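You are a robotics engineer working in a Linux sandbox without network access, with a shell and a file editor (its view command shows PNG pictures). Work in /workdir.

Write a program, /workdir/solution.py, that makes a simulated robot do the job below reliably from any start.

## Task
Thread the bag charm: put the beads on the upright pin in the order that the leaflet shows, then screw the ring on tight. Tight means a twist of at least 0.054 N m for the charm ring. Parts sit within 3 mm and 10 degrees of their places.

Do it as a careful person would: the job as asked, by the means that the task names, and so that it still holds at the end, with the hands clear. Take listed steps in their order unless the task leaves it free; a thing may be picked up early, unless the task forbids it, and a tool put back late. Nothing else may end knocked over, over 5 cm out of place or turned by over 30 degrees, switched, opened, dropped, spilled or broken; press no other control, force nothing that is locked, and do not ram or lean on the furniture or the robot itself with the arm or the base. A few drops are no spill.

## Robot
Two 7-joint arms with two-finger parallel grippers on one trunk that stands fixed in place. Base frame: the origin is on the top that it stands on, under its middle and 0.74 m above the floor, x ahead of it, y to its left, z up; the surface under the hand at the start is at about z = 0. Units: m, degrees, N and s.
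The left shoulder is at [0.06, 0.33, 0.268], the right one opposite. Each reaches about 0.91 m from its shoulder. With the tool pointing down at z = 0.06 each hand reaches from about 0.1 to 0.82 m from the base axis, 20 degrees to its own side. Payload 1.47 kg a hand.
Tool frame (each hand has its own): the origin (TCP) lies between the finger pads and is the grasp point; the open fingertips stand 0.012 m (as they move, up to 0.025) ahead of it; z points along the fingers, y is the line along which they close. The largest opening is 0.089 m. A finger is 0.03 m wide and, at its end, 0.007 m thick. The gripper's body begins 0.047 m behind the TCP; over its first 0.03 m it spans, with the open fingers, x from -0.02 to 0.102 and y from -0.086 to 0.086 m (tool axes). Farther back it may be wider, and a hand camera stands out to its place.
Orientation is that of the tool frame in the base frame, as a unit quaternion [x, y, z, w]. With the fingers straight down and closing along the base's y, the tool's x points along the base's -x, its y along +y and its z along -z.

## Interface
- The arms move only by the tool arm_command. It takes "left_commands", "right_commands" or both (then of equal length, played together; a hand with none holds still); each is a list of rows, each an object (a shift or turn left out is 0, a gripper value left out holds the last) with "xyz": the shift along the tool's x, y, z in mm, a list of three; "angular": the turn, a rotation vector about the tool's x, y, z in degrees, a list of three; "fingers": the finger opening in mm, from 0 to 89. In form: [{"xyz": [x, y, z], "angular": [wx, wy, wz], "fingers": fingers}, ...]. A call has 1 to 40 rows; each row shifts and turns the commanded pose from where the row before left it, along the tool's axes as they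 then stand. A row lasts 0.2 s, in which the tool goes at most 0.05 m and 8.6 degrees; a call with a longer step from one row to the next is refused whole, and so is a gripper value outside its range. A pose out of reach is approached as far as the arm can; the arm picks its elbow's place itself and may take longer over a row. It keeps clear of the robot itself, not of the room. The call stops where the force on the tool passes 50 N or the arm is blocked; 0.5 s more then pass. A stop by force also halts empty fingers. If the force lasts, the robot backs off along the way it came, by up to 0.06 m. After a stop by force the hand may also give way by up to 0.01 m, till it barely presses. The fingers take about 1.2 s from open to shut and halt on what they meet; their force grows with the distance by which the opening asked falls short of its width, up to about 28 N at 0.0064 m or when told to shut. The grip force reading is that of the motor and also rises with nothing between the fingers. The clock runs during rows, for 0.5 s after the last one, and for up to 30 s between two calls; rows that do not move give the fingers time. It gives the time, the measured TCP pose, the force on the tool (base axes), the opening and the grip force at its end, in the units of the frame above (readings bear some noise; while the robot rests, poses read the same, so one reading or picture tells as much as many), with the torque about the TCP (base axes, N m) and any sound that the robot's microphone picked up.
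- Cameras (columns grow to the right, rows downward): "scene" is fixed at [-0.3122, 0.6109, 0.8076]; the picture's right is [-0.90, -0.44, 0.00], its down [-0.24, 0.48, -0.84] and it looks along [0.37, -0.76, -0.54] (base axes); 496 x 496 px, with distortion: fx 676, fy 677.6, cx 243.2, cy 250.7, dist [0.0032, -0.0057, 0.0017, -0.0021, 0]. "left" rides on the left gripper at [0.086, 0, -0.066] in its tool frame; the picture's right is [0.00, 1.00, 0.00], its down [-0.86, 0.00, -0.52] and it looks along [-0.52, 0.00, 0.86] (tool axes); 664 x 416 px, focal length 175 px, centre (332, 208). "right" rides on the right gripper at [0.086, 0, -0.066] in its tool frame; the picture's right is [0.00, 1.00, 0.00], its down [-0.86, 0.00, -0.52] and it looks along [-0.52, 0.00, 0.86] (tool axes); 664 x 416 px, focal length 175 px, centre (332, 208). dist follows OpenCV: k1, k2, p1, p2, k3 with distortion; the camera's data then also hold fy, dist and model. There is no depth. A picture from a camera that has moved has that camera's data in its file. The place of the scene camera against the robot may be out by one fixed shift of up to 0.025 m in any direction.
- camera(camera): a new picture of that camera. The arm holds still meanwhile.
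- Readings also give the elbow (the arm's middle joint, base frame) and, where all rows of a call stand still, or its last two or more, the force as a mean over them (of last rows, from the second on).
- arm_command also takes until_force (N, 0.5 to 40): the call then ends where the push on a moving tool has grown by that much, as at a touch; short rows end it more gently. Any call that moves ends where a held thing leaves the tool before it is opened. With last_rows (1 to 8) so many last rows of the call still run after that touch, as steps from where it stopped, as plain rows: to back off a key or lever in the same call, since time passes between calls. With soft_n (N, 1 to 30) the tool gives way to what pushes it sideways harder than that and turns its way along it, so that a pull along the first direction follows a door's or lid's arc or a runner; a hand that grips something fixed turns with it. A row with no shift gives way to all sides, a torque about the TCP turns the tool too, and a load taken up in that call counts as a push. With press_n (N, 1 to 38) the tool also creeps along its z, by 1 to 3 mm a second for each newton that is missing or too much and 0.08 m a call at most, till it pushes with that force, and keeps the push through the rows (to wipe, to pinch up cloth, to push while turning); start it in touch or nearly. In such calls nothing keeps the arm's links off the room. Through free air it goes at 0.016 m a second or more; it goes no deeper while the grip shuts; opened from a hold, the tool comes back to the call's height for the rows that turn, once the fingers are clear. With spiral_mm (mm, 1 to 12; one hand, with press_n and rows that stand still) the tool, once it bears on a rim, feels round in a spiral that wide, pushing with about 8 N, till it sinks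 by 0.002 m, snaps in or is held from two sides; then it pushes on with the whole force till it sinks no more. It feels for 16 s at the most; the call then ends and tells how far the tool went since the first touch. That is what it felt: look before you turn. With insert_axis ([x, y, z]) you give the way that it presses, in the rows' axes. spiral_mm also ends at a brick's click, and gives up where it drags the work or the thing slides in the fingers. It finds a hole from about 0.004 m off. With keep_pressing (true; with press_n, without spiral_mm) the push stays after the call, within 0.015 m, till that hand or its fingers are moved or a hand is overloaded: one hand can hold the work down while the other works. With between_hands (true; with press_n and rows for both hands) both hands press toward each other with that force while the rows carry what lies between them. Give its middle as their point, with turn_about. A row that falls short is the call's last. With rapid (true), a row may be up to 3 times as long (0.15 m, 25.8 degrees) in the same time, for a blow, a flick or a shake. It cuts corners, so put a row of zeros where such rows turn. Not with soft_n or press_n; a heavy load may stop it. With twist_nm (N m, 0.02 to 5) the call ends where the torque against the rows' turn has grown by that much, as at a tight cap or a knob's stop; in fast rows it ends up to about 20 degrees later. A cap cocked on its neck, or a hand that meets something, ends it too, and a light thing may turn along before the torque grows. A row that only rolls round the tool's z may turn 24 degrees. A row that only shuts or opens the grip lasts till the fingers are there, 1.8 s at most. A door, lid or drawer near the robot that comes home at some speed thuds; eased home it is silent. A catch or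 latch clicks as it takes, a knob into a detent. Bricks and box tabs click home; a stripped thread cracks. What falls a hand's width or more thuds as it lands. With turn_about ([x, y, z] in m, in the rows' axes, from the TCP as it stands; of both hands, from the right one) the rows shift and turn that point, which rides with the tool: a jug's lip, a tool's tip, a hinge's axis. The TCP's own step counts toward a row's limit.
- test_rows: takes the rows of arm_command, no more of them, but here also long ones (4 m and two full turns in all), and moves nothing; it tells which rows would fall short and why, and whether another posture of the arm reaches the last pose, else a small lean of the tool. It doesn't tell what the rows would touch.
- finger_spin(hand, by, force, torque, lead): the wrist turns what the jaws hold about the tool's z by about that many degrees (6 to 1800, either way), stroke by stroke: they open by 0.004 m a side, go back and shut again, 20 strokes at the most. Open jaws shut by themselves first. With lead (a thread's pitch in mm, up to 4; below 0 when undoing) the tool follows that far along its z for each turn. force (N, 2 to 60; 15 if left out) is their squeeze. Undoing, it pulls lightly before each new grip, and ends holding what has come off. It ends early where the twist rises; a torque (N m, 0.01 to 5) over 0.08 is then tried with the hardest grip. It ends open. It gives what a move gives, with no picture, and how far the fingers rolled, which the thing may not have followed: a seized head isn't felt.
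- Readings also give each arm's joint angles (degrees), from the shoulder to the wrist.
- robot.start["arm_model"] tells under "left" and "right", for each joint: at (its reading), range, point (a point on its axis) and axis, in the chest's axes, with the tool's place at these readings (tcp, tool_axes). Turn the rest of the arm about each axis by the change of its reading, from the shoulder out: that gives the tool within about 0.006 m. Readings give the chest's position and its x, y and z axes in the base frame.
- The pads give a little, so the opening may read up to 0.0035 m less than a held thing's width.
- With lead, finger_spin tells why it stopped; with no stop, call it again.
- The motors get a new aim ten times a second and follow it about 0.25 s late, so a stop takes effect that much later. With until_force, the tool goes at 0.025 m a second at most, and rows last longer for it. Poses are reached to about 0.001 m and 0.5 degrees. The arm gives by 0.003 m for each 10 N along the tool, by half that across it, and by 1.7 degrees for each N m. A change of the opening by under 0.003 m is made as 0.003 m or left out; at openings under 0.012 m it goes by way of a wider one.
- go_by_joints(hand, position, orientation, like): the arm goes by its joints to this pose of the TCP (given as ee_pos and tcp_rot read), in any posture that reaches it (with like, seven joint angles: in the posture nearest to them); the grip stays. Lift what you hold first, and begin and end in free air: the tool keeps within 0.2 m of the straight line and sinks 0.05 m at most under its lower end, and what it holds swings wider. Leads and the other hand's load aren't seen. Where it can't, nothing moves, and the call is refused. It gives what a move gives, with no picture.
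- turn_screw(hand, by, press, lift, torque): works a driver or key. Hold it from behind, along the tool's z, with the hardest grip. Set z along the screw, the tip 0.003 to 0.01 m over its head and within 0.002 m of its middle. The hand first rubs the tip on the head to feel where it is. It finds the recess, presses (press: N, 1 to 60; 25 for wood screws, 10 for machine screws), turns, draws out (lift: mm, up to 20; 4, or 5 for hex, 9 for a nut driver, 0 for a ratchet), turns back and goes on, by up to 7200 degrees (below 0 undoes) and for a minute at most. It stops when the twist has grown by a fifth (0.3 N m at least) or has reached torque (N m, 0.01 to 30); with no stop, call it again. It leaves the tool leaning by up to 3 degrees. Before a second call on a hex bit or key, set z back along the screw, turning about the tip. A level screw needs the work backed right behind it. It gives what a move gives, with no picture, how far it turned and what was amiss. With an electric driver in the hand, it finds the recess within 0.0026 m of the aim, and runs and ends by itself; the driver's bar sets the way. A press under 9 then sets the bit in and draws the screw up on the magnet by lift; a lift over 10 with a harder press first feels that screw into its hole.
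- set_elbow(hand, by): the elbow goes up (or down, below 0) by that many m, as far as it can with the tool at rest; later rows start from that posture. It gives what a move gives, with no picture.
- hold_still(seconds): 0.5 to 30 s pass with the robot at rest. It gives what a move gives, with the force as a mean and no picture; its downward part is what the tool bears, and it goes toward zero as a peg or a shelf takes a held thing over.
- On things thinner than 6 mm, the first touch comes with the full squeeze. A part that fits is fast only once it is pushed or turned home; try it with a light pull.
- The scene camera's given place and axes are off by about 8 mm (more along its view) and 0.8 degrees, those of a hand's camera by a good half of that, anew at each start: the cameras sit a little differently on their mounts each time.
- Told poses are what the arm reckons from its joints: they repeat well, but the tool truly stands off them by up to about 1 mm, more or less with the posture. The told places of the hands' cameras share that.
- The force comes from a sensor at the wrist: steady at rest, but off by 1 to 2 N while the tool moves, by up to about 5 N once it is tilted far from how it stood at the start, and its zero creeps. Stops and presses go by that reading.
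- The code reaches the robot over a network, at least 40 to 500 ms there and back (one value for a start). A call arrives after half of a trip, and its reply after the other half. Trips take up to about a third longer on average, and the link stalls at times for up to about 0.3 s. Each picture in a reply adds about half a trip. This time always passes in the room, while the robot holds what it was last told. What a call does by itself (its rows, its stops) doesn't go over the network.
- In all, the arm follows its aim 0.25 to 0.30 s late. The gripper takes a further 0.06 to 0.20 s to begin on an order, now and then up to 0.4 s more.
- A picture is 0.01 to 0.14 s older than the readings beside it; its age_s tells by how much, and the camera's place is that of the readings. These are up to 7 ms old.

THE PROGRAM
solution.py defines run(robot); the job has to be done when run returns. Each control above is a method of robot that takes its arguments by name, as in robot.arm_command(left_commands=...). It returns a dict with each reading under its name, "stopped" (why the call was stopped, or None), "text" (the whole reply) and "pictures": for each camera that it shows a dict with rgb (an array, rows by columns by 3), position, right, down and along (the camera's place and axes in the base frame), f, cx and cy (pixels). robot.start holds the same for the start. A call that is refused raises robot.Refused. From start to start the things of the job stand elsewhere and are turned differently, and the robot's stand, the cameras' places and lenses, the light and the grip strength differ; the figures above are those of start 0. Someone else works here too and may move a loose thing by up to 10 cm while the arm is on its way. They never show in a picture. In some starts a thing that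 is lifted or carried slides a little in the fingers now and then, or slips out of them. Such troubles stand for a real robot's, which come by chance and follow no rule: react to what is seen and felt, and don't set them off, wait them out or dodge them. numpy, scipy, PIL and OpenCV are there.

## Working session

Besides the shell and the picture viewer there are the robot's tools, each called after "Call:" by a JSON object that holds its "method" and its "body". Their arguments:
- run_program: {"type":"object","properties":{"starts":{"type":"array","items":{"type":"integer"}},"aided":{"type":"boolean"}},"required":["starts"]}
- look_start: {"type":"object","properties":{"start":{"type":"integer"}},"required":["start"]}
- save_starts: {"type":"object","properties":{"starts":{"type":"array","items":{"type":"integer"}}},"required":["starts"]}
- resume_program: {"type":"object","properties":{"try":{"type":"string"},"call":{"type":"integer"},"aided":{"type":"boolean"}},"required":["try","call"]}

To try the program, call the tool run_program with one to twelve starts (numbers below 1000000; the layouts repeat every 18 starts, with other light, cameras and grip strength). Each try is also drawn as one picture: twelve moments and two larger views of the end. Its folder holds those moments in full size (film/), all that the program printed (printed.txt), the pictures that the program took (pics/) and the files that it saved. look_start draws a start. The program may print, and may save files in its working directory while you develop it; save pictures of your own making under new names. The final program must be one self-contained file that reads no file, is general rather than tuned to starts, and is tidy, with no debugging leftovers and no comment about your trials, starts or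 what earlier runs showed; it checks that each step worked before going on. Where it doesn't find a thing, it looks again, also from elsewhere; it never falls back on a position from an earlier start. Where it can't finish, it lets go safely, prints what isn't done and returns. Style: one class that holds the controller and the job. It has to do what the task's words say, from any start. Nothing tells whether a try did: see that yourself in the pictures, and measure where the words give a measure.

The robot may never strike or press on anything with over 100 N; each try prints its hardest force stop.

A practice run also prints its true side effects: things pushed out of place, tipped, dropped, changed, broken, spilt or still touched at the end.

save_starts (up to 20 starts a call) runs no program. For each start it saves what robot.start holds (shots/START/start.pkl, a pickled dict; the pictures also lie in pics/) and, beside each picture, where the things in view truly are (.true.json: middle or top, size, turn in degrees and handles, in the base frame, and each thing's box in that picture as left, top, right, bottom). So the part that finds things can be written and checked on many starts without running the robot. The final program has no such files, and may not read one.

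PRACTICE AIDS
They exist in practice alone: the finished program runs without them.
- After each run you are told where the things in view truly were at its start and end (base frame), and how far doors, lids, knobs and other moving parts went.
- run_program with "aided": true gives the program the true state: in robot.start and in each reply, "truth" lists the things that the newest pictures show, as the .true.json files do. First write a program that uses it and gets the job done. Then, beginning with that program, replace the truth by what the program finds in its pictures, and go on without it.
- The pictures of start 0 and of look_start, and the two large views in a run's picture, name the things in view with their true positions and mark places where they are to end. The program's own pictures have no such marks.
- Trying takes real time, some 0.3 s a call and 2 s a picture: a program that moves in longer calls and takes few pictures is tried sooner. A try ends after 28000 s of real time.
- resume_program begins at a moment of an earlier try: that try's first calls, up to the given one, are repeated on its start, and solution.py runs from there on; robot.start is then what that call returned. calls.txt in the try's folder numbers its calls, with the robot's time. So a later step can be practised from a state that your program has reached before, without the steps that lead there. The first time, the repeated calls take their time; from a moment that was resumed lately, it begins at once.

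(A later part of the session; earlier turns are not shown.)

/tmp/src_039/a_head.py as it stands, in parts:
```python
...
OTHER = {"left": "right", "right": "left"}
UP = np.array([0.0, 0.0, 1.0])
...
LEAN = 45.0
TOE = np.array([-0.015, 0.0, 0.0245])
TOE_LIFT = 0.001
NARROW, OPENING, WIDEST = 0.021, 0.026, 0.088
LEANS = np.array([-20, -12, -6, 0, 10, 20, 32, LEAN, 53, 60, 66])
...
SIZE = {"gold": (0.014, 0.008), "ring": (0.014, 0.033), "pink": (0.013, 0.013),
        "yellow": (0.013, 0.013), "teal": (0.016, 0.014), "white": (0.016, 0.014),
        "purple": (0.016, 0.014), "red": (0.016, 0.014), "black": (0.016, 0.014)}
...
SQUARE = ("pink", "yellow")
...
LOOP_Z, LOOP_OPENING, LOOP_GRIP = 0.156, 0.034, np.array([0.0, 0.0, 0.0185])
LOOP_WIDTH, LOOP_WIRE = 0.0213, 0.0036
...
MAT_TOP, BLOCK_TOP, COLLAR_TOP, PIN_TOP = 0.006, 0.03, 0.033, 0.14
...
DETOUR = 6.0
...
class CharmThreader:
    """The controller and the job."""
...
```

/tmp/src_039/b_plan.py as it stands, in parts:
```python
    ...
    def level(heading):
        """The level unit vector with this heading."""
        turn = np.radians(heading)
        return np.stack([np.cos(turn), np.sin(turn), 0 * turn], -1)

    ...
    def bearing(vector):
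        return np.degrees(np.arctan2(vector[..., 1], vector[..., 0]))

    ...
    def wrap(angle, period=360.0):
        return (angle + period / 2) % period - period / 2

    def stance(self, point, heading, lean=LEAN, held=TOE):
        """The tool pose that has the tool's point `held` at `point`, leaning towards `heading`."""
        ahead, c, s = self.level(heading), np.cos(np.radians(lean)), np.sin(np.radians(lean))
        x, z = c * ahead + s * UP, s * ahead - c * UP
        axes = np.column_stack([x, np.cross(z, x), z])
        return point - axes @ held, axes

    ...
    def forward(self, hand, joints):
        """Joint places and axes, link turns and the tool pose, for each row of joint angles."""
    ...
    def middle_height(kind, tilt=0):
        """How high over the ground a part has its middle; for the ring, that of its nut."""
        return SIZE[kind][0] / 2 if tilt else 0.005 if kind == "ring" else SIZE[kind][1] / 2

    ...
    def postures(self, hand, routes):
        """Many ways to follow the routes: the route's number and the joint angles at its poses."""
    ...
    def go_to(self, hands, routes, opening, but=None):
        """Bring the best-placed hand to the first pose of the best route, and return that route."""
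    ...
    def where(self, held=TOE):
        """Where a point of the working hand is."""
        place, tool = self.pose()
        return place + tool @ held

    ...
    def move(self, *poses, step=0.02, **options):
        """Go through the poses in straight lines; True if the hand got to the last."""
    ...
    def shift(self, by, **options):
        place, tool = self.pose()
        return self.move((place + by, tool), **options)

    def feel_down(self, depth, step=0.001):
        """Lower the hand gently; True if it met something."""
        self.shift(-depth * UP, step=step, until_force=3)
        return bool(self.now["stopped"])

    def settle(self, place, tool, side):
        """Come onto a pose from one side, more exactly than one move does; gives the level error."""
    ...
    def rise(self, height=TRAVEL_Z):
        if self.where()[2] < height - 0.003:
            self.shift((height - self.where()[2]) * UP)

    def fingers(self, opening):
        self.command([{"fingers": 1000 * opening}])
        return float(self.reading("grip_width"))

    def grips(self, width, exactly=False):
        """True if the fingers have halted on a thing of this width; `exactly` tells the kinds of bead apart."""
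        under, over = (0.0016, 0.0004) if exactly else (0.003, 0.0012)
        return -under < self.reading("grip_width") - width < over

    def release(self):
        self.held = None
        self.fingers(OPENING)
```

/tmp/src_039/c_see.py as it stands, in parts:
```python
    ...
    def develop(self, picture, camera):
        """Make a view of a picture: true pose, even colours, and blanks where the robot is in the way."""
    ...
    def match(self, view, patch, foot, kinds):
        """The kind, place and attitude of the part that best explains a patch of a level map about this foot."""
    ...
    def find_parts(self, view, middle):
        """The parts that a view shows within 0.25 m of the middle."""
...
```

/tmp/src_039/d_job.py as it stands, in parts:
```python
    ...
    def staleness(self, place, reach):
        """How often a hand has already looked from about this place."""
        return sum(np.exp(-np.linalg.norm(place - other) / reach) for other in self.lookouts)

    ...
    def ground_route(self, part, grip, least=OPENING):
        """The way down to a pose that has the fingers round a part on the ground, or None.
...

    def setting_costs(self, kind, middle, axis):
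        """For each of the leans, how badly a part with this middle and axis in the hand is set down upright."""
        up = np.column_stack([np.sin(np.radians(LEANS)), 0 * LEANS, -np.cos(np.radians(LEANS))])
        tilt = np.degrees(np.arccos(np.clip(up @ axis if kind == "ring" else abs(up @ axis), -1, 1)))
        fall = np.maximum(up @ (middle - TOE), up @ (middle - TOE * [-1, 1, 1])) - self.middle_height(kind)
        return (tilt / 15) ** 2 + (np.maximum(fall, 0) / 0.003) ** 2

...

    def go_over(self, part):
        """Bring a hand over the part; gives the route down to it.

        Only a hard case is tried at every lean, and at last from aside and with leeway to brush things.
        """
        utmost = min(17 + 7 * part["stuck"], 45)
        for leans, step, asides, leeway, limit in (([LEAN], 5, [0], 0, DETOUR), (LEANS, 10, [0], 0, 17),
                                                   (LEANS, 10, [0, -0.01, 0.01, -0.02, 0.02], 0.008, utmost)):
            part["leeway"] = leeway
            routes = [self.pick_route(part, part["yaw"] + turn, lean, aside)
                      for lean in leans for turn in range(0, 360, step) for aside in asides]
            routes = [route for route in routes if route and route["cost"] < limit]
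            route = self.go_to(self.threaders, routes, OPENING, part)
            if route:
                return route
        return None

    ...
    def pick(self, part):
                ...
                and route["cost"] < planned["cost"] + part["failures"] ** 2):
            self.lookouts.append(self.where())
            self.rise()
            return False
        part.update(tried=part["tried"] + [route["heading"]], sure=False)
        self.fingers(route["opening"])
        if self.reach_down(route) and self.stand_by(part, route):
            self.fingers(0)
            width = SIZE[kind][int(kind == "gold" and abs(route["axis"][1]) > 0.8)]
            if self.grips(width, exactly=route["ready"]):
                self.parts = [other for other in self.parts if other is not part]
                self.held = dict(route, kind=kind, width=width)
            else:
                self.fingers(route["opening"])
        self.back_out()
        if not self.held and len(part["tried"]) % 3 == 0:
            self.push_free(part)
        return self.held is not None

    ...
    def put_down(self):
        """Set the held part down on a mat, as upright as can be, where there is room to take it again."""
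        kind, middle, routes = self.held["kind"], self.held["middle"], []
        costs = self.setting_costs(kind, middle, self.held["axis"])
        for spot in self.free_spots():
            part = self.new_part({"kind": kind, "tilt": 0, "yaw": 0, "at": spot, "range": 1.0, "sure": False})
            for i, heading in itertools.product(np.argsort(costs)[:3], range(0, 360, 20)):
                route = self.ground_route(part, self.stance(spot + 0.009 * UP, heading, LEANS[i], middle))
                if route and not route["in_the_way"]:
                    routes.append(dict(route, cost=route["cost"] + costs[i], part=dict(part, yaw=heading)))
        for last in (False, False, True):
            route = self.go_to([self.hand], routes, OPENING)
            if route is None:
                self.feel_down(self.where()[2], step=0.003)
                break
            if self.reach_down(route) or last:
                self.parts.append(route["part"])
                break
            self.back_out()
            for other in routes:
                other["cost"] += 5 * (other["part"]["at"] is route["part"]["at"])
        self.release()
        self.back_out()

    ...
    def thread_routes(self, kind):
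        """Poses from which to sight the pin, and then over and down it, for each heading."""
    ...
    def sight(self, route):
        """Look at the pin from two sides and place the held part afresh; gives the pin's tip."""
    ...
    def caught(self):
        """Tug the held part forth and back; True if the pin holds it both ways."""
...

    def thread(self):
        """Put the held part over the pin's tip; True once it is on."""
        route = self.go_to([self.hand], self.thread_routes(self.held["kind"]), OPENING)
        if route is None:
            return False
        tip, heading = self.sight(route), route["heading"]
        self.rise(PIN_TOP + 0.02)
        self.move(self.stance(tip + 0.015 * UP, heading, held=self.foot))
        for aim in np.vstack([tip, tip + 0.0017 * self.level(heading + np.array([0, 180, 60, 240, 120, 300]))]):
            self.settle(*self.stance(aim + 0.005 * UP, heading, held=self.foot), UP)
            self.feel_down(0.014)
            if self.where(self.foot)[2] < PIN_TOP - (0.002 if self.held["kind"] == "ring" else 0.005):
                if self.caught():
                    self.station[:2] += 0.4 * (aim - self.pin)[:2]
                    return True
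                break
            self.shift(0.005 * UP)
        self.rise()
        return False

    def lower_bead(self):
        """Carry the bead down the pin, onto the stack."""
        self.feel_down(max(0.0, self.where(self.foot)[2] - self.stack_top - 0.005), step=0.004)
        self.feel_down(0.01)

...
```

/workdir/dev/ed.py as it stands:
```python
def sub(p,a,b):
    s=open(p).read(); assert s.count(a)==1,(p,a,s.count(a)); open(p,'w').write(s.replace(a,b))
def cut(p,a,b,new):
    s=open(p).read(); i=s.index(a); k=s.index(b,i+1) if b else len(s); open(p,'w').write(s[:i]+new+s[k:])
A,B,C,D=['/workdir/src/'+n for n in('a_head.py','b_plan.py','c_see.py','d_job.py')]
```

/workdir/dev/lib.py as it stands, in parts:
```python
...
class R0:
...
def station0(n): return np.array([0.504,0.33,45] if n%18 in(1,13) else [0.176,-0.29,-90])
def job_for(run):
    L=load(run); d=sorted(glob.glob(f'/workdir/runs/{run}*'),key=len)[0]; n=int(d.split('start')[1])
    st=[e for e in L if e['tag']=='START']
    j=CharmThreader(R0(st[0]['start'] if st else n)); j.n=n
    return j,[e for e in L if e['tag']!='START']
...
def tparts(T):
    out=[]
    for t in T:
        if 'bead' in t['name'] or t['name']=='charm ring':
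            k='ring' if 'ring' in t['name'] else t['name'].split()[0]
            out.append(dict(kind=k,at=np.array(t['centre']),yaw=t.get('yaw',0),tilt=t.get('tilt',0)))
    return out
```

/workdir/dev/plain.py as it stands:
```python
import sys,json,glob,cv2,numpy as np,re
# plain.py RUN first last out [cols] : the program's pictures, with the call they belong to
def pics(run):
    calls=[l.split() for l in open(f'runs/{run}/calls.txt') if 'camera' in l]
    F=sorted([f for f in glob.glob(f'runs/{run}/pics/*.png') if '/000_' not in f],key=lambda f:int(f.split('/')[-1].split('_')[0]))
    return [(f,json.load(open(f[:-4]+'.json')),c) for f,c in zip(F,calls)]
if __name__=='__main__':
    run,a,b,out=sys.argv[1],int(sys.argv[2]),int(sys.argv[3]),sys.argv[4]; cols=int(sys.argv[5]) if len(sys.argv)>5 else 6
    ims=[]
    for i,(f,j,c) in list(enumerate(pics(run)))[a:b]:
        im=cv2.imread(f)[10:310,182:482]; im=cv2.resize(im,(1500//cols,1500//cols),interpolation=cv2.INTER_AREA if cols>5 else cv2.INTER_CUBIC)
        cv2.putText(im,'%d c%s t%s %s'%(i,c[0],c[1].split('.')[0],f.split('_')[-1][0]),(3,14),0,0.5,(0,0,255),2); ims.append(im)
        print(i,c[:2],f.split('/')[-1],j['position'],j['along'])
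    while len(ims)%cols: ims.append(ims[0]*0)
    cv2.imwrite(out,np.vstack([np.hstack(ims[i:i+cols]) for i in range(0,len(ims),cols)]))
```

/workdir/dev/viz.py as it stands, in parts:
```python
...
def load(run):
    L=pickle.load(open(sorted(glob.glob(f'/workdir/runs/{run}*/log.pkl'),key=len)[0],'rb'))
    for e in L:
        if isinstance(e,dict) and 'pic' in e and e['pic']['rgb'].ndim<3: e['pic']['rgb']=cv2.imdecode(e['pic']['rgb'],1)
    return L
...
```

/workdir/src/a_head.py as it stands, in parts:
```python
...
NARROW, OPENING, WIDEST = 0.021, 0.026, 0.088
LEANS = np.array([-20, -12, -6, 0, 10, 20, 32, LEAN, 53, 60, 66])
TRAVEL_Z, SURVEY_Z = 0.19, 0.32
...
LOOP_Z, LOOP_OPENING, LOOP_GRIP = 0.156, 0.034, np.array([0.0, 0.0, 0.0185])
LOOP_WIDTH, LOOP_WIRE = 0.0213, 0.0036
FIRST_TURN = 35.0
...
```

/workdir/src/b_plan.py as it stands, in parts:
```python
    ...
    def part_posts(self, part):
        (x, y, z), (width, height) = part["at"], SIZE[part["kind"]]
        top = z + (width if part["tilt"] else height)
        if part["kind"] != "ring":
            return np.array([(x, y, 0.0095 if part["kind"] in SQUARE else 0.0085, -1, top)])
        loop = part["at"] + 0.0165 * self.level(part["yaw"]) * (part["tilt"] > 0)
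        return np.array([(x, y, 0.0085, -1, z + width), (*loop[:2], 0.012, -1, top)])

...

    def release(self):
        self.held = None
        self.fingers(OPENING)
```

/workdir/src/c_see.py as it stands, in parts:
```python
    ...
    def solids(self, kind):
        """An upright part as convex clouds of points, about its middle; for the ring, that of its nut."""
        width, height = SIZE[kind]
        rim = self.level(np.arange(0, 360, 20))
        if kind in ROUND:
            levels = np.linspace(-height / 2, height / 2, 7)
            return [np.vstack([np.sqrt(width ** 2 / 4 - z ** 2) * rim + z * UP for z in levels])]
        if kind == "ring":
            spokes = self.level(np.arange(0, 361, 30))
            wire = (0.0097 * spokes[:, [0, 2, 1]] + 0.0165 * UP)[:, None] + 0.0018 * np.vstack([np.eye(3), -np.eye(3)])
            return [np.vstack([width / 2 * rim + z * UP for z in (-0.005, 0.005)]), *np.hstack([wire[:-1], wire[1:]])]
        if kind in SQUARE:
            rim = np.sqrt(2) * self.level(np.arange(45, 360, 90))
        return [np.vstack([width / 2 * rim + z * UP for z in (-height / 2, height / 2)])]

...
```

```bash
cd /workdir && cat > dev/spot.py <<'EOF'
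import sys; sys.path.insert(0,'dev')
from plain import *
# spot.py RUN first x y z n : crops round a place
run,first=sys.argv[1],int(sys.argv[2]); P=np.array(sys.argv[3:6],float); ims=[]
for i,(f,j,c) in list(enumerate(pics(run)))[first:]:
    d=P-j['position']; s=np.array([d@j[k] for k in('right','down','along')])
    if s[2]<0.03 or np.linalg.norm(d)>0.36: continue
    u,v=(j['f']*s[:2]/s[2]+[j['cx'],j['cy']]).astype(int)
    if not(50<u<614 and 50<v<366): continue
    im=cv2.resize(cv2.imread(f)[v-50:v+50,u-50:u+50],(200,200),interpolation=cv2.INTER_CUBIC); cv2.circle(im,(100,100),26,(0,255,0),1)
    cv2.putText(im,'%d c%s'%(i,c[0]),(3,14),0,0.5,(0,0,255),2); ims.append(im)
ims=ims[:int(sys.argv[6])]
while len(ims)%7: ims.append(ims[0]*0)
cv2.imwrite(sys.argv[7],np.vstack([np.hstack(ims[i:i+7]) for i in range(0,len(ims),7)]))
EOF
python dev/spot.py 039_start68 27 0.218 0.002 0.008 21 /tmp/m.png; python - <<'EOF'
import json
for n in (68,72):
  for c in ('scene','left'):
    print([(t['name'],t.get('centre'),t.get('size')) for t in json.load(open(f'/workdir/shots/{n}/pics/000_{c}.true.json'))['things'] if 'bead' not in t['name'] and 'gift' not in t['name']])
EOF
```

```text
[('charm ring', [0.19, -0.384, 0.022], [0.023, 0.014, 0.033]), ('bag charm leaflet', [0.392, -0.224, 0.133], [0.42, 0.193, 0.265]), ('powder compact', [0.086, -0.62, 0.009], [0.056, 0.056, 0.018]), ('mascara carton', [0.206, -0.62, 0.009], [0.036, 0.105, 0.018])]
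[('charm ring', [0.19, -0.384, 0.022], [0.023, 0.014, 0.033]), ('bag charm leaflet', [0.392, -0.224, 0.133], [0.42, 0.193, 0.265]), ('powder compact', [0.086, -0.62, 0.009], [0.056, 0.056, 0.018]), ('mascara carton', [0.206, -0.62, 0.009], [0.036, 0.105, 0.018])]
[('charm ring', [0.202, -0.399, 0.022], [0.023, 0.014, 0.033]), ('powder compact', [0.086, -0.62, 0.009], [0.056, 0.056, 0.018]), ('mascara carton', [0.206, -0.62, 0.009], [0.036, 0.105, 0.018])]
[('charm ring', [0.202, -0.399, 0.022], [0.023, 0.014, 0.033]), ('powder compact', [0.086, -0.62, 0.009], [0.056, 0.056, 0.018]), ('mascara carton', [0.206, -0.62, 0.009], [0.036, 0.105, 0.018])]
```

View /tmp/m.png

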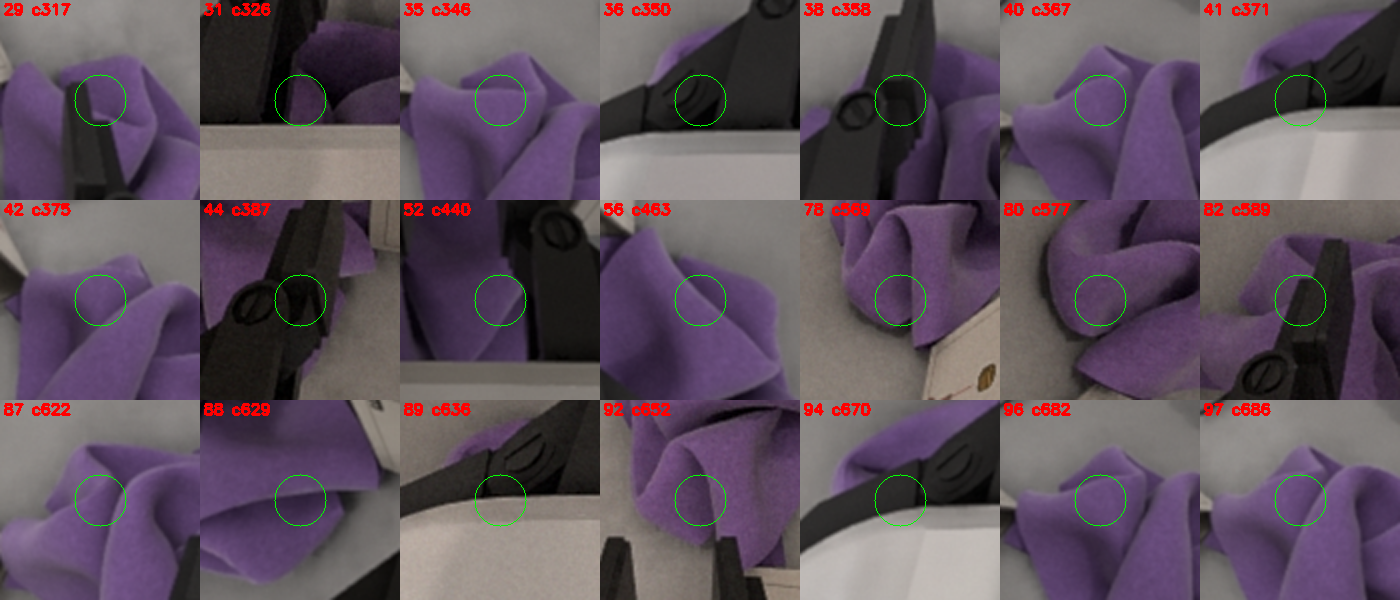

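```bash
cd /workdir && cat dev/drops.py; export OMP_NUM_THREADS=1; python dev/drops.py 2>&1 | cut -c1-220 | tail -50
```

```text
class Dropper(Logged):
    def work(s):
        s.survey(); b=s.station[1]>0
        s.drops=dict(DROPS[int(b)]); s.needed=[k for k in ['gold','teal','white','pink','purple','white','red','gold','ring'] if k in s.drops]; s.needed=list(dict.fromkeys(s.needed))+['white' if not b else 'gold']
        s.threaders=[hand for hand in HANDS if s.plans(hand,s.thread_routes("white"),OPENING)]
        while s.needed:
            try: s.put_on(s.needed[0])
            except RuntimeError as e: print(e)
            s.needed.pop(0); s.rise(); print()
            pickle.dump(s.log,open('log.pkl','wb'))
    def thread(s):
        d=s.drops.pop(s.held['kind'],None)
        if d is None: return super().thread()
        spots=list(s.free_spots()) if d[0]=='mat' else s.placed(np.array(d[0],float),s.station)[0]
        routes=[{'cost':abs(l-d[1])/10,'poses':[s.stance(p+z*UP,h,l) for z in (0.2,0.025)]} for p in spots for h in range(0,360,20) for l in (d[1],d[1]+12)]
        r=s.go_to([s.hand],routes,OPENING)
        if r is None: print('[nodrop]'); return super().thread()
        s.move(r['poses'][1]); s.release(); print('[DROP]',end=' '); s.say('DROP'); s.shift(0.03*UP)
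        raise InterruptedError
Job=Dropper
TABLE=[(x,y,0) for x in (-0.2,0.2) for y in (0,-0.04)]
DROPS=[{'teal':('mat',-25),'white':(TABLE,-25),'pink':('mat',-5),'red':('mat',-20)},{'gold':('mat',-18),'pink':(TABLE,-5),'purple':(TABLE,-25),'red':([(0.022,0,0.018),(-0.022,0,0.018)],20)}]
Traceback (most recent call last):
  File "/workdir/dev/drops.py", line 2, in <module>
    class Dropper(Logged):
                  ^^^^^^
NameError: name 'Logged' is not defined
```

```bash
cd /workdir && cat > dev/falls.py <<'EOF'
import sys,re; sys.path.insert(0,'dev')
from lib import *
for f in sorted(glob.glob('runs/0*/trace.txt')):
    if int(f[5:8])<int(sys.argv[1]): continue
    T=open(f).read().split('\n'); idx=[i for i,l in enumerate(T) if l=='SLIP']
    if not idx: continue
    try: j,L=job_for(f.split('/')[1])
    except Exception as e: print(f,'nolog'); continue
    for i in idx:
        kind=[l for l in T[:i] if l.startswith('==')][-1][3:]
        mv=[re.match(r'  (arm|go_) ([lr]) n(\d+).*? t\d+ \[(.*?)\] F.*? w ([\d.-]+) \[(.*?)\](.*)',l) for l in T[:i]]; mv=[m for m in mv if m]
        m=mv[-1]; hand='left' if m[2]=='l' else 'right'; st=j.forward(hand,np.array([m[6].split()],float)); tool=st['tool'][0]
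        toe=np.array(eval(m[4]))+tool@TOE; prev=np.array(eval([x for x in mv[:-1] if x[2]==m[2]][-1][4]))+tool@TOE; h=j.bearing(tool[:,1])+90
        k=[int(l.split()[1]) for l in T[i:] if l.startswith(' LOOK')]
        k0=[int(l.split()[1]) for l in T[:i] if l.startswith(' LOOK')]
        before=[p['at'] for q in k0[-6:] for p in tparts(L[q]['truth']) if p['kind']==kind]
        after=[p['at'] for q in k[:3] for p in tparts(L[q]['truth']) if p['kind']==kind and min([np.linalg.norm(p['at']-b) for b in before],default=1)>0.003]
        a=after[0] if after else None
        print(f[5:-10],kind,m[1],'prev',prev,'toe',toe,'h%d'%j.wrap(h),'->',a, a is not None and 'ahead %.3f left %.3f'%((a-toe)@j.level(h),(a-toe)@j.level(h+90)),m[7][:40])
EOF
export OMP_NUM_THREADS=1; python dev/falls.py 20
```

```text
runs/022_start1/trace.txt nolog
runs/023_start11/trace.txt nolog
024_start11 purple arm prev [ 0.122 -0.181  0.067] toe [ 0.122 -0.182  0.19 ] h-129 -> [ 0.116 -0.265  0.008] ahead 0.068 left 0.049  ['heard: thud', 'stopped in row 7 (left
024_start15 teal arm prev [ 0.15  -0.382  0.007] toe [ 0.164 -0.392  0.011] h157 -> None False  
024_start7 gold go_ prev [ 0.157 -0.202  0.184] toe [ 0.159 -0.23   0.178] h9 -> None False  ['heard: thud', 'stopped (right hand): 
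025_start1 gold arm prev [0.505 0.341 0.131] toe [0.505 0.342 0.137] h85 -> [0.505 0.33  0.037] ahead -0.012 left -0.001  ['stopped in row 1 (left hand): the hel
025_start15 gold arm prev [ 0.181 -0.351  0.11 ] toe [ 0.235 -0.306  0.111] h130 -> [ 0.238 -0.305  0.004] ahead -0.001 left -0.003  ['heard: thud', 'stopped in row 4 (righ
026_start10 teal arm prev [ 0.161 -0.23   0.111] toe [ 0.16 -0.23  0.16] h-109 -> [ 0.176 -0.196  0.014] ahead -0.038 left 0.003  ['heard: thud', 'stopped in row 3 (righ
026_start17 gold arm prev [ 0.174 -0.289  0.131] toe [ 0.185 -0.296  0.132] h149 -> [ 0.177 -0.29   0.037] ahead 0.010 left -0.001  ['stopped in row 18 (right hand): the h
026_start31 gold arm prev [0.459 0.29  0.19 ] toe [0.458 0.289 0.114] h76 -> [0.458 0.305 0.004] ahead 0.015 left 0.003  ['heard: thud', 'stopped in row 5 (left
026_start8 teal arm prev [ 0.236 -0.283  0.16 ] toe [ 0.176 -0.291  0.155] h149 -> [ 0.282 -0.35   0.007] ahead -0.121 left -0.003  ['heard: thud', 'stopped in row 4 (righ
026_start8 white arm prev [ 0.23  -0.264  0.19 ] toe [ 0.23  -0.263  0.113] h-119 -> [0.443 0.127 0.007] ahead -0.444 left -0.010  ['heard: thud', 'stopped in row 5 (left
026_start9 teal go_ prev [ 0.19  -0.408  0.235] toe [ 0.193 -0.402  0.235] h12 -> [ 0.156 -0.337  0.007] ahead -0.022 left 0.072  ['heard: thud, thud', 'stopped (right h
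029_start32 gold arm prev [ 0.209 -0.128  0.066] toe [ 0.21  -0.128  0.189] h-110 -> [ 0.263 -0.158  0.004] ahead 0.009 left 0.060  ['heard: thud', 'stopped in row 7 (left
029_start32 red arm prev [ 0.201 -0.198  0.038] toe [ 0.21  -0.182  0.056] h-119 -> [ 0.096 -0.269  0.007] ahead 0.133 left -0.055  ['stopped in row 4 (left hand): the hel
029_start34 gold arm prev [ 0.173 -0.289  0.131] toe [ 0.186 -0.297  0.132] h150 -> [ 0.176 -0.289  0.037] ahead 0.012 left -0.002  ['stopped in row 22 (right hand): the h
030_start25 gold go_ prev [ 0.204 -0.11   0.19 ] toe [ 0.227 -0.242  0.189] h-120 -> [ 0.244 -0.344  0.007] ahead 0.080 left 0.066  ['heard: thud', 'stopped (left hand): t
030_start25 teal go_ prev [ 0.126 -0.46   0.181] toe [ 0.085 -0.468  0.179] h40 -> [ 0.054 -0.459  0.008] ahead -0.018 left 0.027  ['heard: thud', 'stopped (right hand): 
030_start25 gold arm prev [ 0.148 -0.118  0.17 ] toe [ 0.147 -0.118  0.144] h-119 -> [ 0.169 -0.128  0.01 ] ahead -0.002 left 0.024  ['heard: thud', 'stopped in row 2 (left
030_start25 gold arm prev [ 0.182 -0.101  0.066] toe [ 0.182 -0.102  0.119] h-115 -> [ 0.197 -0.033  0.004] ahead -0.069 left -0.016  ['stopped in row 4 (left hand): the hel
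030_start25 gold arm prev [ 0.213 -0.016  0.075] toe [ 0.213 -0.015  0.166] h-130 -> [ 0.197 -0.042  0.004] ahead 0.031 left 0.005  ['heard: thud', 'stopped in row 5 (left
030_start39 white arm prev [ 0.143 -0.142  0.037] toe [ 0.168 -0.148  0.063] h165 -> [ 0.202 -0.244  0.007] ahead -0.057 left 0.085  ['stopped in row 6 (right hand): the he
030_start39 white go_ prev [ 0.15 -0.13  0.19] toe [ 0.194 -0.206  0.192] h-122 -> [ 0.163 -0.219  0.007] ahead 0.028 left -0.019  ['heard: thud', 'stopped (left hand): t
030_start44 teal arm prev [ 0.21  -0.34   0.109] toe [ 0.234 -0.273  0.11 ] h160 -> [ 0.307 -0.199  0.008] ahead -0.044 left -0.094  ['heard: thud', 'stopped in row 4 (righ
030_start44 white arm prev [ 0.171 -0.228  0.11 ] toe [ 0.172 -0.227  0.16 ] h-119 -> [ 0.041 -0.262  0.008] ahead 0.095 left -0.096  ['heard: thud', 'stopped in row 3 (left
033_start32 red arm prev [ 0.041 -0.231  0.007] toe [ 0.058 -0.203  0.021] h-119 -> [ 0.043 -0.22   0.008] ahead 0.022 left -0.004  ['stopped in row 6 (right hand): the he
034_start44 white arm prev [ 0.141 -0.243  0.077] toe [ 0.14  -0.243  0.19 ] h98 -> [ 0.145 -0.208  0.014] ahead 0.034 left -0.010  ['heard: thud', 'stopped in row 6 (left
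035_start52 gold go_ prev [ 0.18  -0.133  0.19 ] toe [ 0.19  -0.209  0.205] h-116 -> [ 0.182 -0.188  0.01 ] ahead -0.015 left -0.016  ['heard: thud', 'stopped (left hand): t
```

```bash
cd /workdir && cat dev/ed.py && python - <<'EOF'
exec(open('dev/ed.py').read())
sub(A,"LEANS = np.array([-20, -12, -6, 0,","LEANS = np.array([-32, -26, -20, -12, -6, 0,")
sub(A,"LOOP_WIDTH, LOOP_WIRE = 0.0213, 0.0036","LOOP_WIDTH, LOOP_WIRE, LOOP_FROM_NUT = 0.0213, 0.0036, 0.0165")
sub(B,'loop = part["at"] + 0.0165 *','loop = part["at"] + LOOP_FROM_NUT *')
sub(C,"""            wire = (0.0097 * spokes[:, [0, 2, 1]] + 0.0165 * UP)[:, None] + 0.0018 * np.vstack([np.eye(3), -np.eye(3)])
""","""            loop = 0.0097 * spokes[:, [0, 2, 1]] + LOOP_FROM_NUT * UP
            wire = loop[:, None] + LOOP_WIRE / 2 * np.vstack([np.eye(3), -np.eye(3)])
""")
EOF
grep -h -A3 "n1 0 t" runs/035_start5[0-3]/trace.txt | grep "n1 0 t" | grep -o " w 0.02[0-9]*" | sort | uniq -c; grep -h "n1 0 t" runs/035*/trace.txt runs/030*/trace.txt | grep -o " w 0.01[0-9]*" | sort | uniq -c
```

```text
def sub(p,a,b):
    s=open(p).read(); assert s.count(a)==1,(p,a,s.count(a)); open(p,'w').write(s.replace(a,b))
def cut(p,a,b,new):
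    s=open(p).read(); i=s.index(a); k=s.index(b,i+1) if b else len(s); open(p,'w').write(s[:i]+new+s[k:])
A,B,C,D=['/workdir/src/'+n for n in('a_head.py','b_plan.py','c_see.py','d_job.py')]
      8  w 0.0216
     30  w 0.0217
      1  w 0.0123
      3  w 0.0124
      2  w 0.0125
      7  w 0.0127
      7  w 0.0128
      3  w 0.0129
      1  w 0.013
      3  w 0.0131
      3  w 0.0132
      1  w 0.0133
      5  w 0.0135
     15  w 0.0136
      2  w 0.0137
     12  w 0.0139
     31  w 0.014
      5  w 0.0141
     13  w 0.0147
     13  w 0.0148
      2  w 0.0149
      9  w 0.015
     15  w 0.0151
     24  w 0.0152
      1  w 0.0153
     20  w 0.0155
     24  w 0.0156
     12  w 0.0157
      1  w 0.016
```

```bash
cd /workdir && python - <<'EOF'
exec(open('dev/ed.py').read())
cut(D,"    def setting_costs(self","    def go_over(self",'''    def settings(self, kind, middle, axis):
        """For each lean, the cost of setting down upright a part held with this middle and axis, and its fall."""
        up = np.column_stack([np.sin(np.radians(LEANS)), 0 * LEANS, -np.cos(np.radians(LEANS))])
        tilt = np.degrees(np.arccos(np.clip(up @ axis if kind == "ring" else abs(up @ axis), -1, 1)))
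        lowest = np.maximum(up @ (middle - TOE), up @ (middle - TOE * [-1, 1, 1]))
        fall = np.maximum(lowest - self.middle_height(kind), 0)
        return (tilt / 15) ** 2 + (fall / 0.003) ** 2, fall

    def pick_route(self, part, heading, lean, aside):
        """The best way to take a part at this heading and lean, more or less far ahead of the toe; or None.

        With the hand `aside` of the part, one finger sweeps it to the other. A lying ring is taken across its loop.
        """
        kind, tilt, routes = part["kind"], part["tilt"], []
        period = 180 if kind == "ring" else 90 if kind in SQUARE or kind == "gold" and tilt else 1
        askew = abs(self.wrap(heading - part["yaw"], period))
        axis = np.sin(np.radians(tilt)) * self.level(part["yaw"]) + np.cos(np.radians(tilt)) * UP
        side, slope = np.copysign(1, lean), np.tan(np.radians(max(abs(lean), 1)))
        aheads = np.linspace(0.0045 * (1 - slope) / (1 + slope), min(0.0055 / slope, 0.024), 6 * (askew <= 30))
        target = foot = part["at"] + aside * self.level(heading + 90)
        width = SIZE[kind][int(kind == "gold" and abs(axis @ self.level(heading + 90)) > 0.8)]
        openings = [OPENING + 2 * abs(aside)] + [NARROW] * (aside == 0)
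        if kind == "ring" and tilt:
            target, width = foot + LOOP_FROM_NUT * axis * [1, 1, 0], LOOP_WIDTH + 0.001
            aheads, openings = aheads[:1], [LOOP_OPENING + 2 * abs(aside)]
        for ahead, least in itertools.product(aheads, openings):
            toe = target - side * ahead * self.level(heading) + (TOE_LIFT - ahead * slope / 6) * UP
            place, tool = self.stance(toe, heading, lean, TOE * [side, 1, 1])
            route = self.ground_route(part, (place, tool), least)
            if route:
                route.update(heading=heading, lean=lean, aside=aside, width=width, axis=axis @ tool,
                             middle=(foot + self.middle_height(kind, tilt) * UP - place) @ tool,
                             ready=lean == LEAN and not (tilt or aside))
                route["cost"] += (ahead * slope / 0.003) ** 2 + (askew / 14) ** 2 + abs(aside) / 0.005
                route["cost"] += self.staleness(route["poses"][1][0] + tool @ TOE, 0.015)
                route["cost"] += 3 * sum(abs(self.wrap(heading - each)) < 12 for each in part["tried"])
                if not route["ready"]:
                    setting = self.settings(kind, route["middle"], route["axis"])[0].min()
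                    route["cost"] += DETOUR + min(3 * np.sqrt(setting), 8)
                routes.append(route)
        return min(routes, key=lambda route: route["cost"], default=None)

''')
sub(D,'''            width = SIZE[kind][int(kind == "gold" and abs(route["axis"][1]) > 0.8)]
            if self.grips(width, exactly=route["ready"]):''','''            if self.grips(route["width"], exactly=route["ready"]):''')
sub(D,"dict(route, kind=kind, width=width)","dict(route, kind=kind)")
sub(D,'''        costs = self.setting_costs(kind, middle, self.held["axis"])
''','''        costs, falls = self.settings(kind, middle, self.held["axis"])
        opening = max(OPENING, self.held["width"] + 0.01)
''')
sub(D,'''                route = self.ground_route(part, self.stance(spot + 0.009 * UP, heading, LEANS[i], middle))
''','''                pose = self.stance(spot + (0.009 + falls[i]) * UP, heading, LEANS[i], middle)
                route = self.ground_route(part, pose, opening)
''')
sub(D,'''            route = self.go_to([self.hand], routes, OPENING)
            if route is None:
                self.feel_down''','''            route = self.go_to([self.hand], routes, opening)
            if route is None:
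                self.feel_down''')
sub(D,'''is route["part"]["at"])
        self.release()''','''is route["part"]["at"])
        self.release(opening)''')
sub(B,'''    def release(self):
        self.held = None
        self.fingers(OPENING)''','''    def release(self, opening=OPENING):
        self.held = None
        self.fingers(opening)''')
cut(D,"    def thread(self):","    def lower_bead(self):",'''    def gauge_ring(self, tip, heading):
        """Feel, with its nut's rim on the pin's tip, how far the ring has slid down; True if it is still held well."""
        self.move(self.stance(tip + 0.0045 * self.level(heading + 90) + 0.012 * UP, heading, held=self.foot))
        self.feel_down(0.015)
        slid = max(self.where(self.foot)[2] - PIN_TOP, 0.0)
        self.shift(0.005 * UP)
        self.held.update(middle=self.held["middle"] - slid * self.held["axis"], ready=slid < 0.0025)
        return self.held["ready"]

    def thread(self):
        """Put the held part over the pin's tip; True once it is on."""
        ring = self.held["kind"] == "ring"
        route = self.held["ready"] and self.go_to([self.hand], self.thread_routes(self.held["kind"]), OPENING)
        if not route:
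            return False
        tip, heading = self.sight(route), route["heading"]
        self.rise(PIN_TOP + 0.02)
        self.move(self.stance(tip + 0.015 * UP, heading, held=self.foot))
        aims = np.vstack([tip, tip + 0.0017 * self.level(heading + np.array([0, 180, 60, 240, 120, 300]))])
        for aim in aims if not ring or self.gauge_ring(tip, heading) else []:
            self.settle(*self.stance(aim + 0.005 * UP, heading, held=self.foot), UP)
            self.feel_down(0.014)
            on_tip = -0.002 < PIN_TOP - self.where(self.foot)[2] < (0.0015 if ring else 0.005)
            if not on_tip:
                if self.caught():
                    self.station[:2] += 0.4 * (aim - self.pin)[:2]
                    return True
                break
            self.shift(0.005 * UP)
        self.rise()
        return False

''')
EOF
awk 'length>120' src/*.py; grep -n "setting_costs" -r src dev | head
cat > dev/plainsee.py <<'EOF'
import sys; sys.path.insert(0,'dev')
from lib import *
from plain import pics
def plain_job(n):
    j=CharmThreader(R0(n)); j.station=station0(n).astype(float); return j
def plain_view(j,f,c):
    hand=f.split('_')[-1][:-4]; s=j.robot.start; p0=s['pictures'][hand]
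    tool0=Rotation.from_quat(s[hand+'_tcp_rot']).as_matrix(); A0=np.column_stack([p0[k] for k in('right','down','along')]); A=np.column_stack([c[k] for k in('right','down','along')])
    tool=Rotation.from_matrix(A@A0.T@tool0).as_matrix(); place=np.array(c['position'])-tool@((np.array(p0['position'])-s[hand+'_ee_pos'])@tool0)
    j.now=dict(s); j.hand=hand
    n,path=j.postures(hand,[dict(poses=[(place,tool)])]); el=j.forward(hand,path[:,0])['point'][:,3,2]
    j.now.update({hand+'_ee_pos':place,hand+'_tcp_rot':Rotation.from_matrix(tool).as_quat(),hand+'_joint angles':path[el.argmax(),0],hand+'_grip_width':0.026})
    o=OTHER[hand]; q=np.array(s[o+'_joint angles']); q[0]=-90 if o=='left' else q[0]; j.now[o+'_joint angles']=q
    return j.develop(dict(c,position=np.array(c['position']),rgb=cv2.imread(f)[...,::-1]),hand)
if __name__=='__main__':
    j=plain_job(72); P=np.array([0.165,0.0,0])
    for i,(f,c,call) in list(enumerate(pics('039_start72')))[int(sys.argv[1]):int(sys.argv[2])]:
        if np.linalg.norm((P-c['position'])[:2])>0.25: print(i,call[0],'far'); continue
        v=plain_view(j,f,c); F=j.find_parts(v,v['position']+0.06*j.level(j.heading()))
        print(i,call[0],v['position'],[(p['kind'],p['at'].round(4).tolist(),int(p['tilt']),round(float(p['likeness']),2),bool(p['sure'])) for p in F if p['at'][1]>-0.11])
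EOF
export OMP_NUM_THREADS=1; python dev/plainsee.py 11 15;  python dev/plainsee.py 25 62 | cut -c1-200
```

```text
11 112 [ 0.237 -0.221  0.245] [('white', [0.1536, 0.0064, 0.0], 0, 0.93, False)]
12 117 [0.251 0.075 0.253] []
13 121 [0.11  0.05  0.254] [('white', [0.1561, -0.001, 0.0], 0, 0.92, False)]
14 126 [ 0.097 -0.12   0.254] [('white', [0.1572, 0.0011, 0.0], 0, 0.95, False)]
25 242 [0.185 0.009 0.187] []
26 246 [ 0.264 -0.053  0.254] [('white', [0.1539, -0.0008, 0.0], 0, 0.91, False)]
27 250 [0.148 0.124 0.254] [('white', [0.1561, -0.0012, 0.0], 0, 0.92, False)]
28 255 [ 0.181 -0.021  0.187] [('white', [0.1557, -0.0003, 0.0], 90, 0.92, False)]
29 259 [ 0.049 -0.08   0.168] [('white', [0.1585, -0.0, 0.0], 0, 0.93, False)]
30 270 [ 0.153 -0.132  0.168] [('white', [0.1569, 0.0019, 0.0], 0, 0.93, False)]
31 274 [0.115 0.118 0.169] [('white', [0.1571, -0.0024, 0.0], 0, 0.92, False)]
32 278 [0.223 0.097 0.168] []
33 282 [ 0.279 -0.055  0.17 ] []
34 289 [0.276 0.003 0.146] []
35 295 [ 0.231 -0.1    0.161] [('white', [0.1535, 0.003, 0.0], 0, 0.92, False)]
36 304 [0.176 0.025 0.187] []
37 311 far
38 320 [ 0.063 -0.094  0.253] [('white', [0.1581, 0.0003, 0.0], 0, 0.95, False)]
39 325 [ 0.189 -0.008  0.187] [('white', [0.1555, -0.0012, 0.0], 90, 0.91, False)]
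40 329 [ 0.088 -0.115  0.17 ] [('white', [0.1585, 0.0005, 0.0], 0, 0.93, False)]
41 337 [0.059 0.082 0.159] [('white', [0.1586, -0.0024, 0.0], 0, 0.92, False)]
42 345 [0.108 0.111 0.168] [('white', [0.157, -0.0018, 0.0], 0, 0.92, False)]
43 349 [0.213 0.102 0.169] []
44 353 [ 0.184 -0.133  0.169] [('white', [0.156, 0.0024, 0.0], 0, 0.92, False)]
45 360 [0.274 0.007 0.146] []
46 367 [ 0.072 -0.101  0.168] [('white', [0.1578, 0.0001, 0.0], 0, 0.93, False)]
47 371 [ 0.254 -0.092  0.169] []
48 379 [0.067 0.088 0.159] [('white', [0.1574, -0.0023, 0.0], 0, 0.92, False)]
49 387 [ 0.127 -0.132  0.169] [('white', [0.1579, 0.0017, 0.0], 0, 0.93, False)]
50 391 [ 0.266 -0.076  0.169] [('white', [0.1538, 0.0, 0.0], 0, 0.91, False)]
51 398 [0.272 0.006 0.145] []
52 404 [ 0.36  -0.032  0.254] [('white', [0.1526, -0.0005, 0.0], 0, 0.91, False)]
53 411 far
54 417 [ 0.053 -0.191  0.254] []
55 425 far
56 432 [ 0.043 -0.073  0.169] [('white', [0.1585, 0.0002, 0.0], 0, 0.93, False)]
57 437 [0.11  0.114 0.168] [('white', [0.1569, -0.002, 0.0], 0, 0.92, False)]
58 441 [0.216 0.102 0.168] []
59 446 [ 0.217 -0.11   0.159] [('white', [0.1541, 0.0025, 0.0], 0, 0.92, False)]
60 452 [0.05  0.076 0.313] [('white', [0.1553, -0.0042, 0.0], 0, 0.93, False)]
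61 461 [ 0.212 -0.002  0.182] []
```

```bash
cd /workdir && python dev/spot.py 039_start72 25 0.156 0.0 0.008 21 /tmp/m.png; python - <<'EOF'
import cv2,numpy as np
a=cv2.imread('/tmp/m.png'); cv2.imwrite('/tmp/m.png',np.clip(a*2.0,0,255).astype(np.uint8))
EOF
```

```text
(no output)
```

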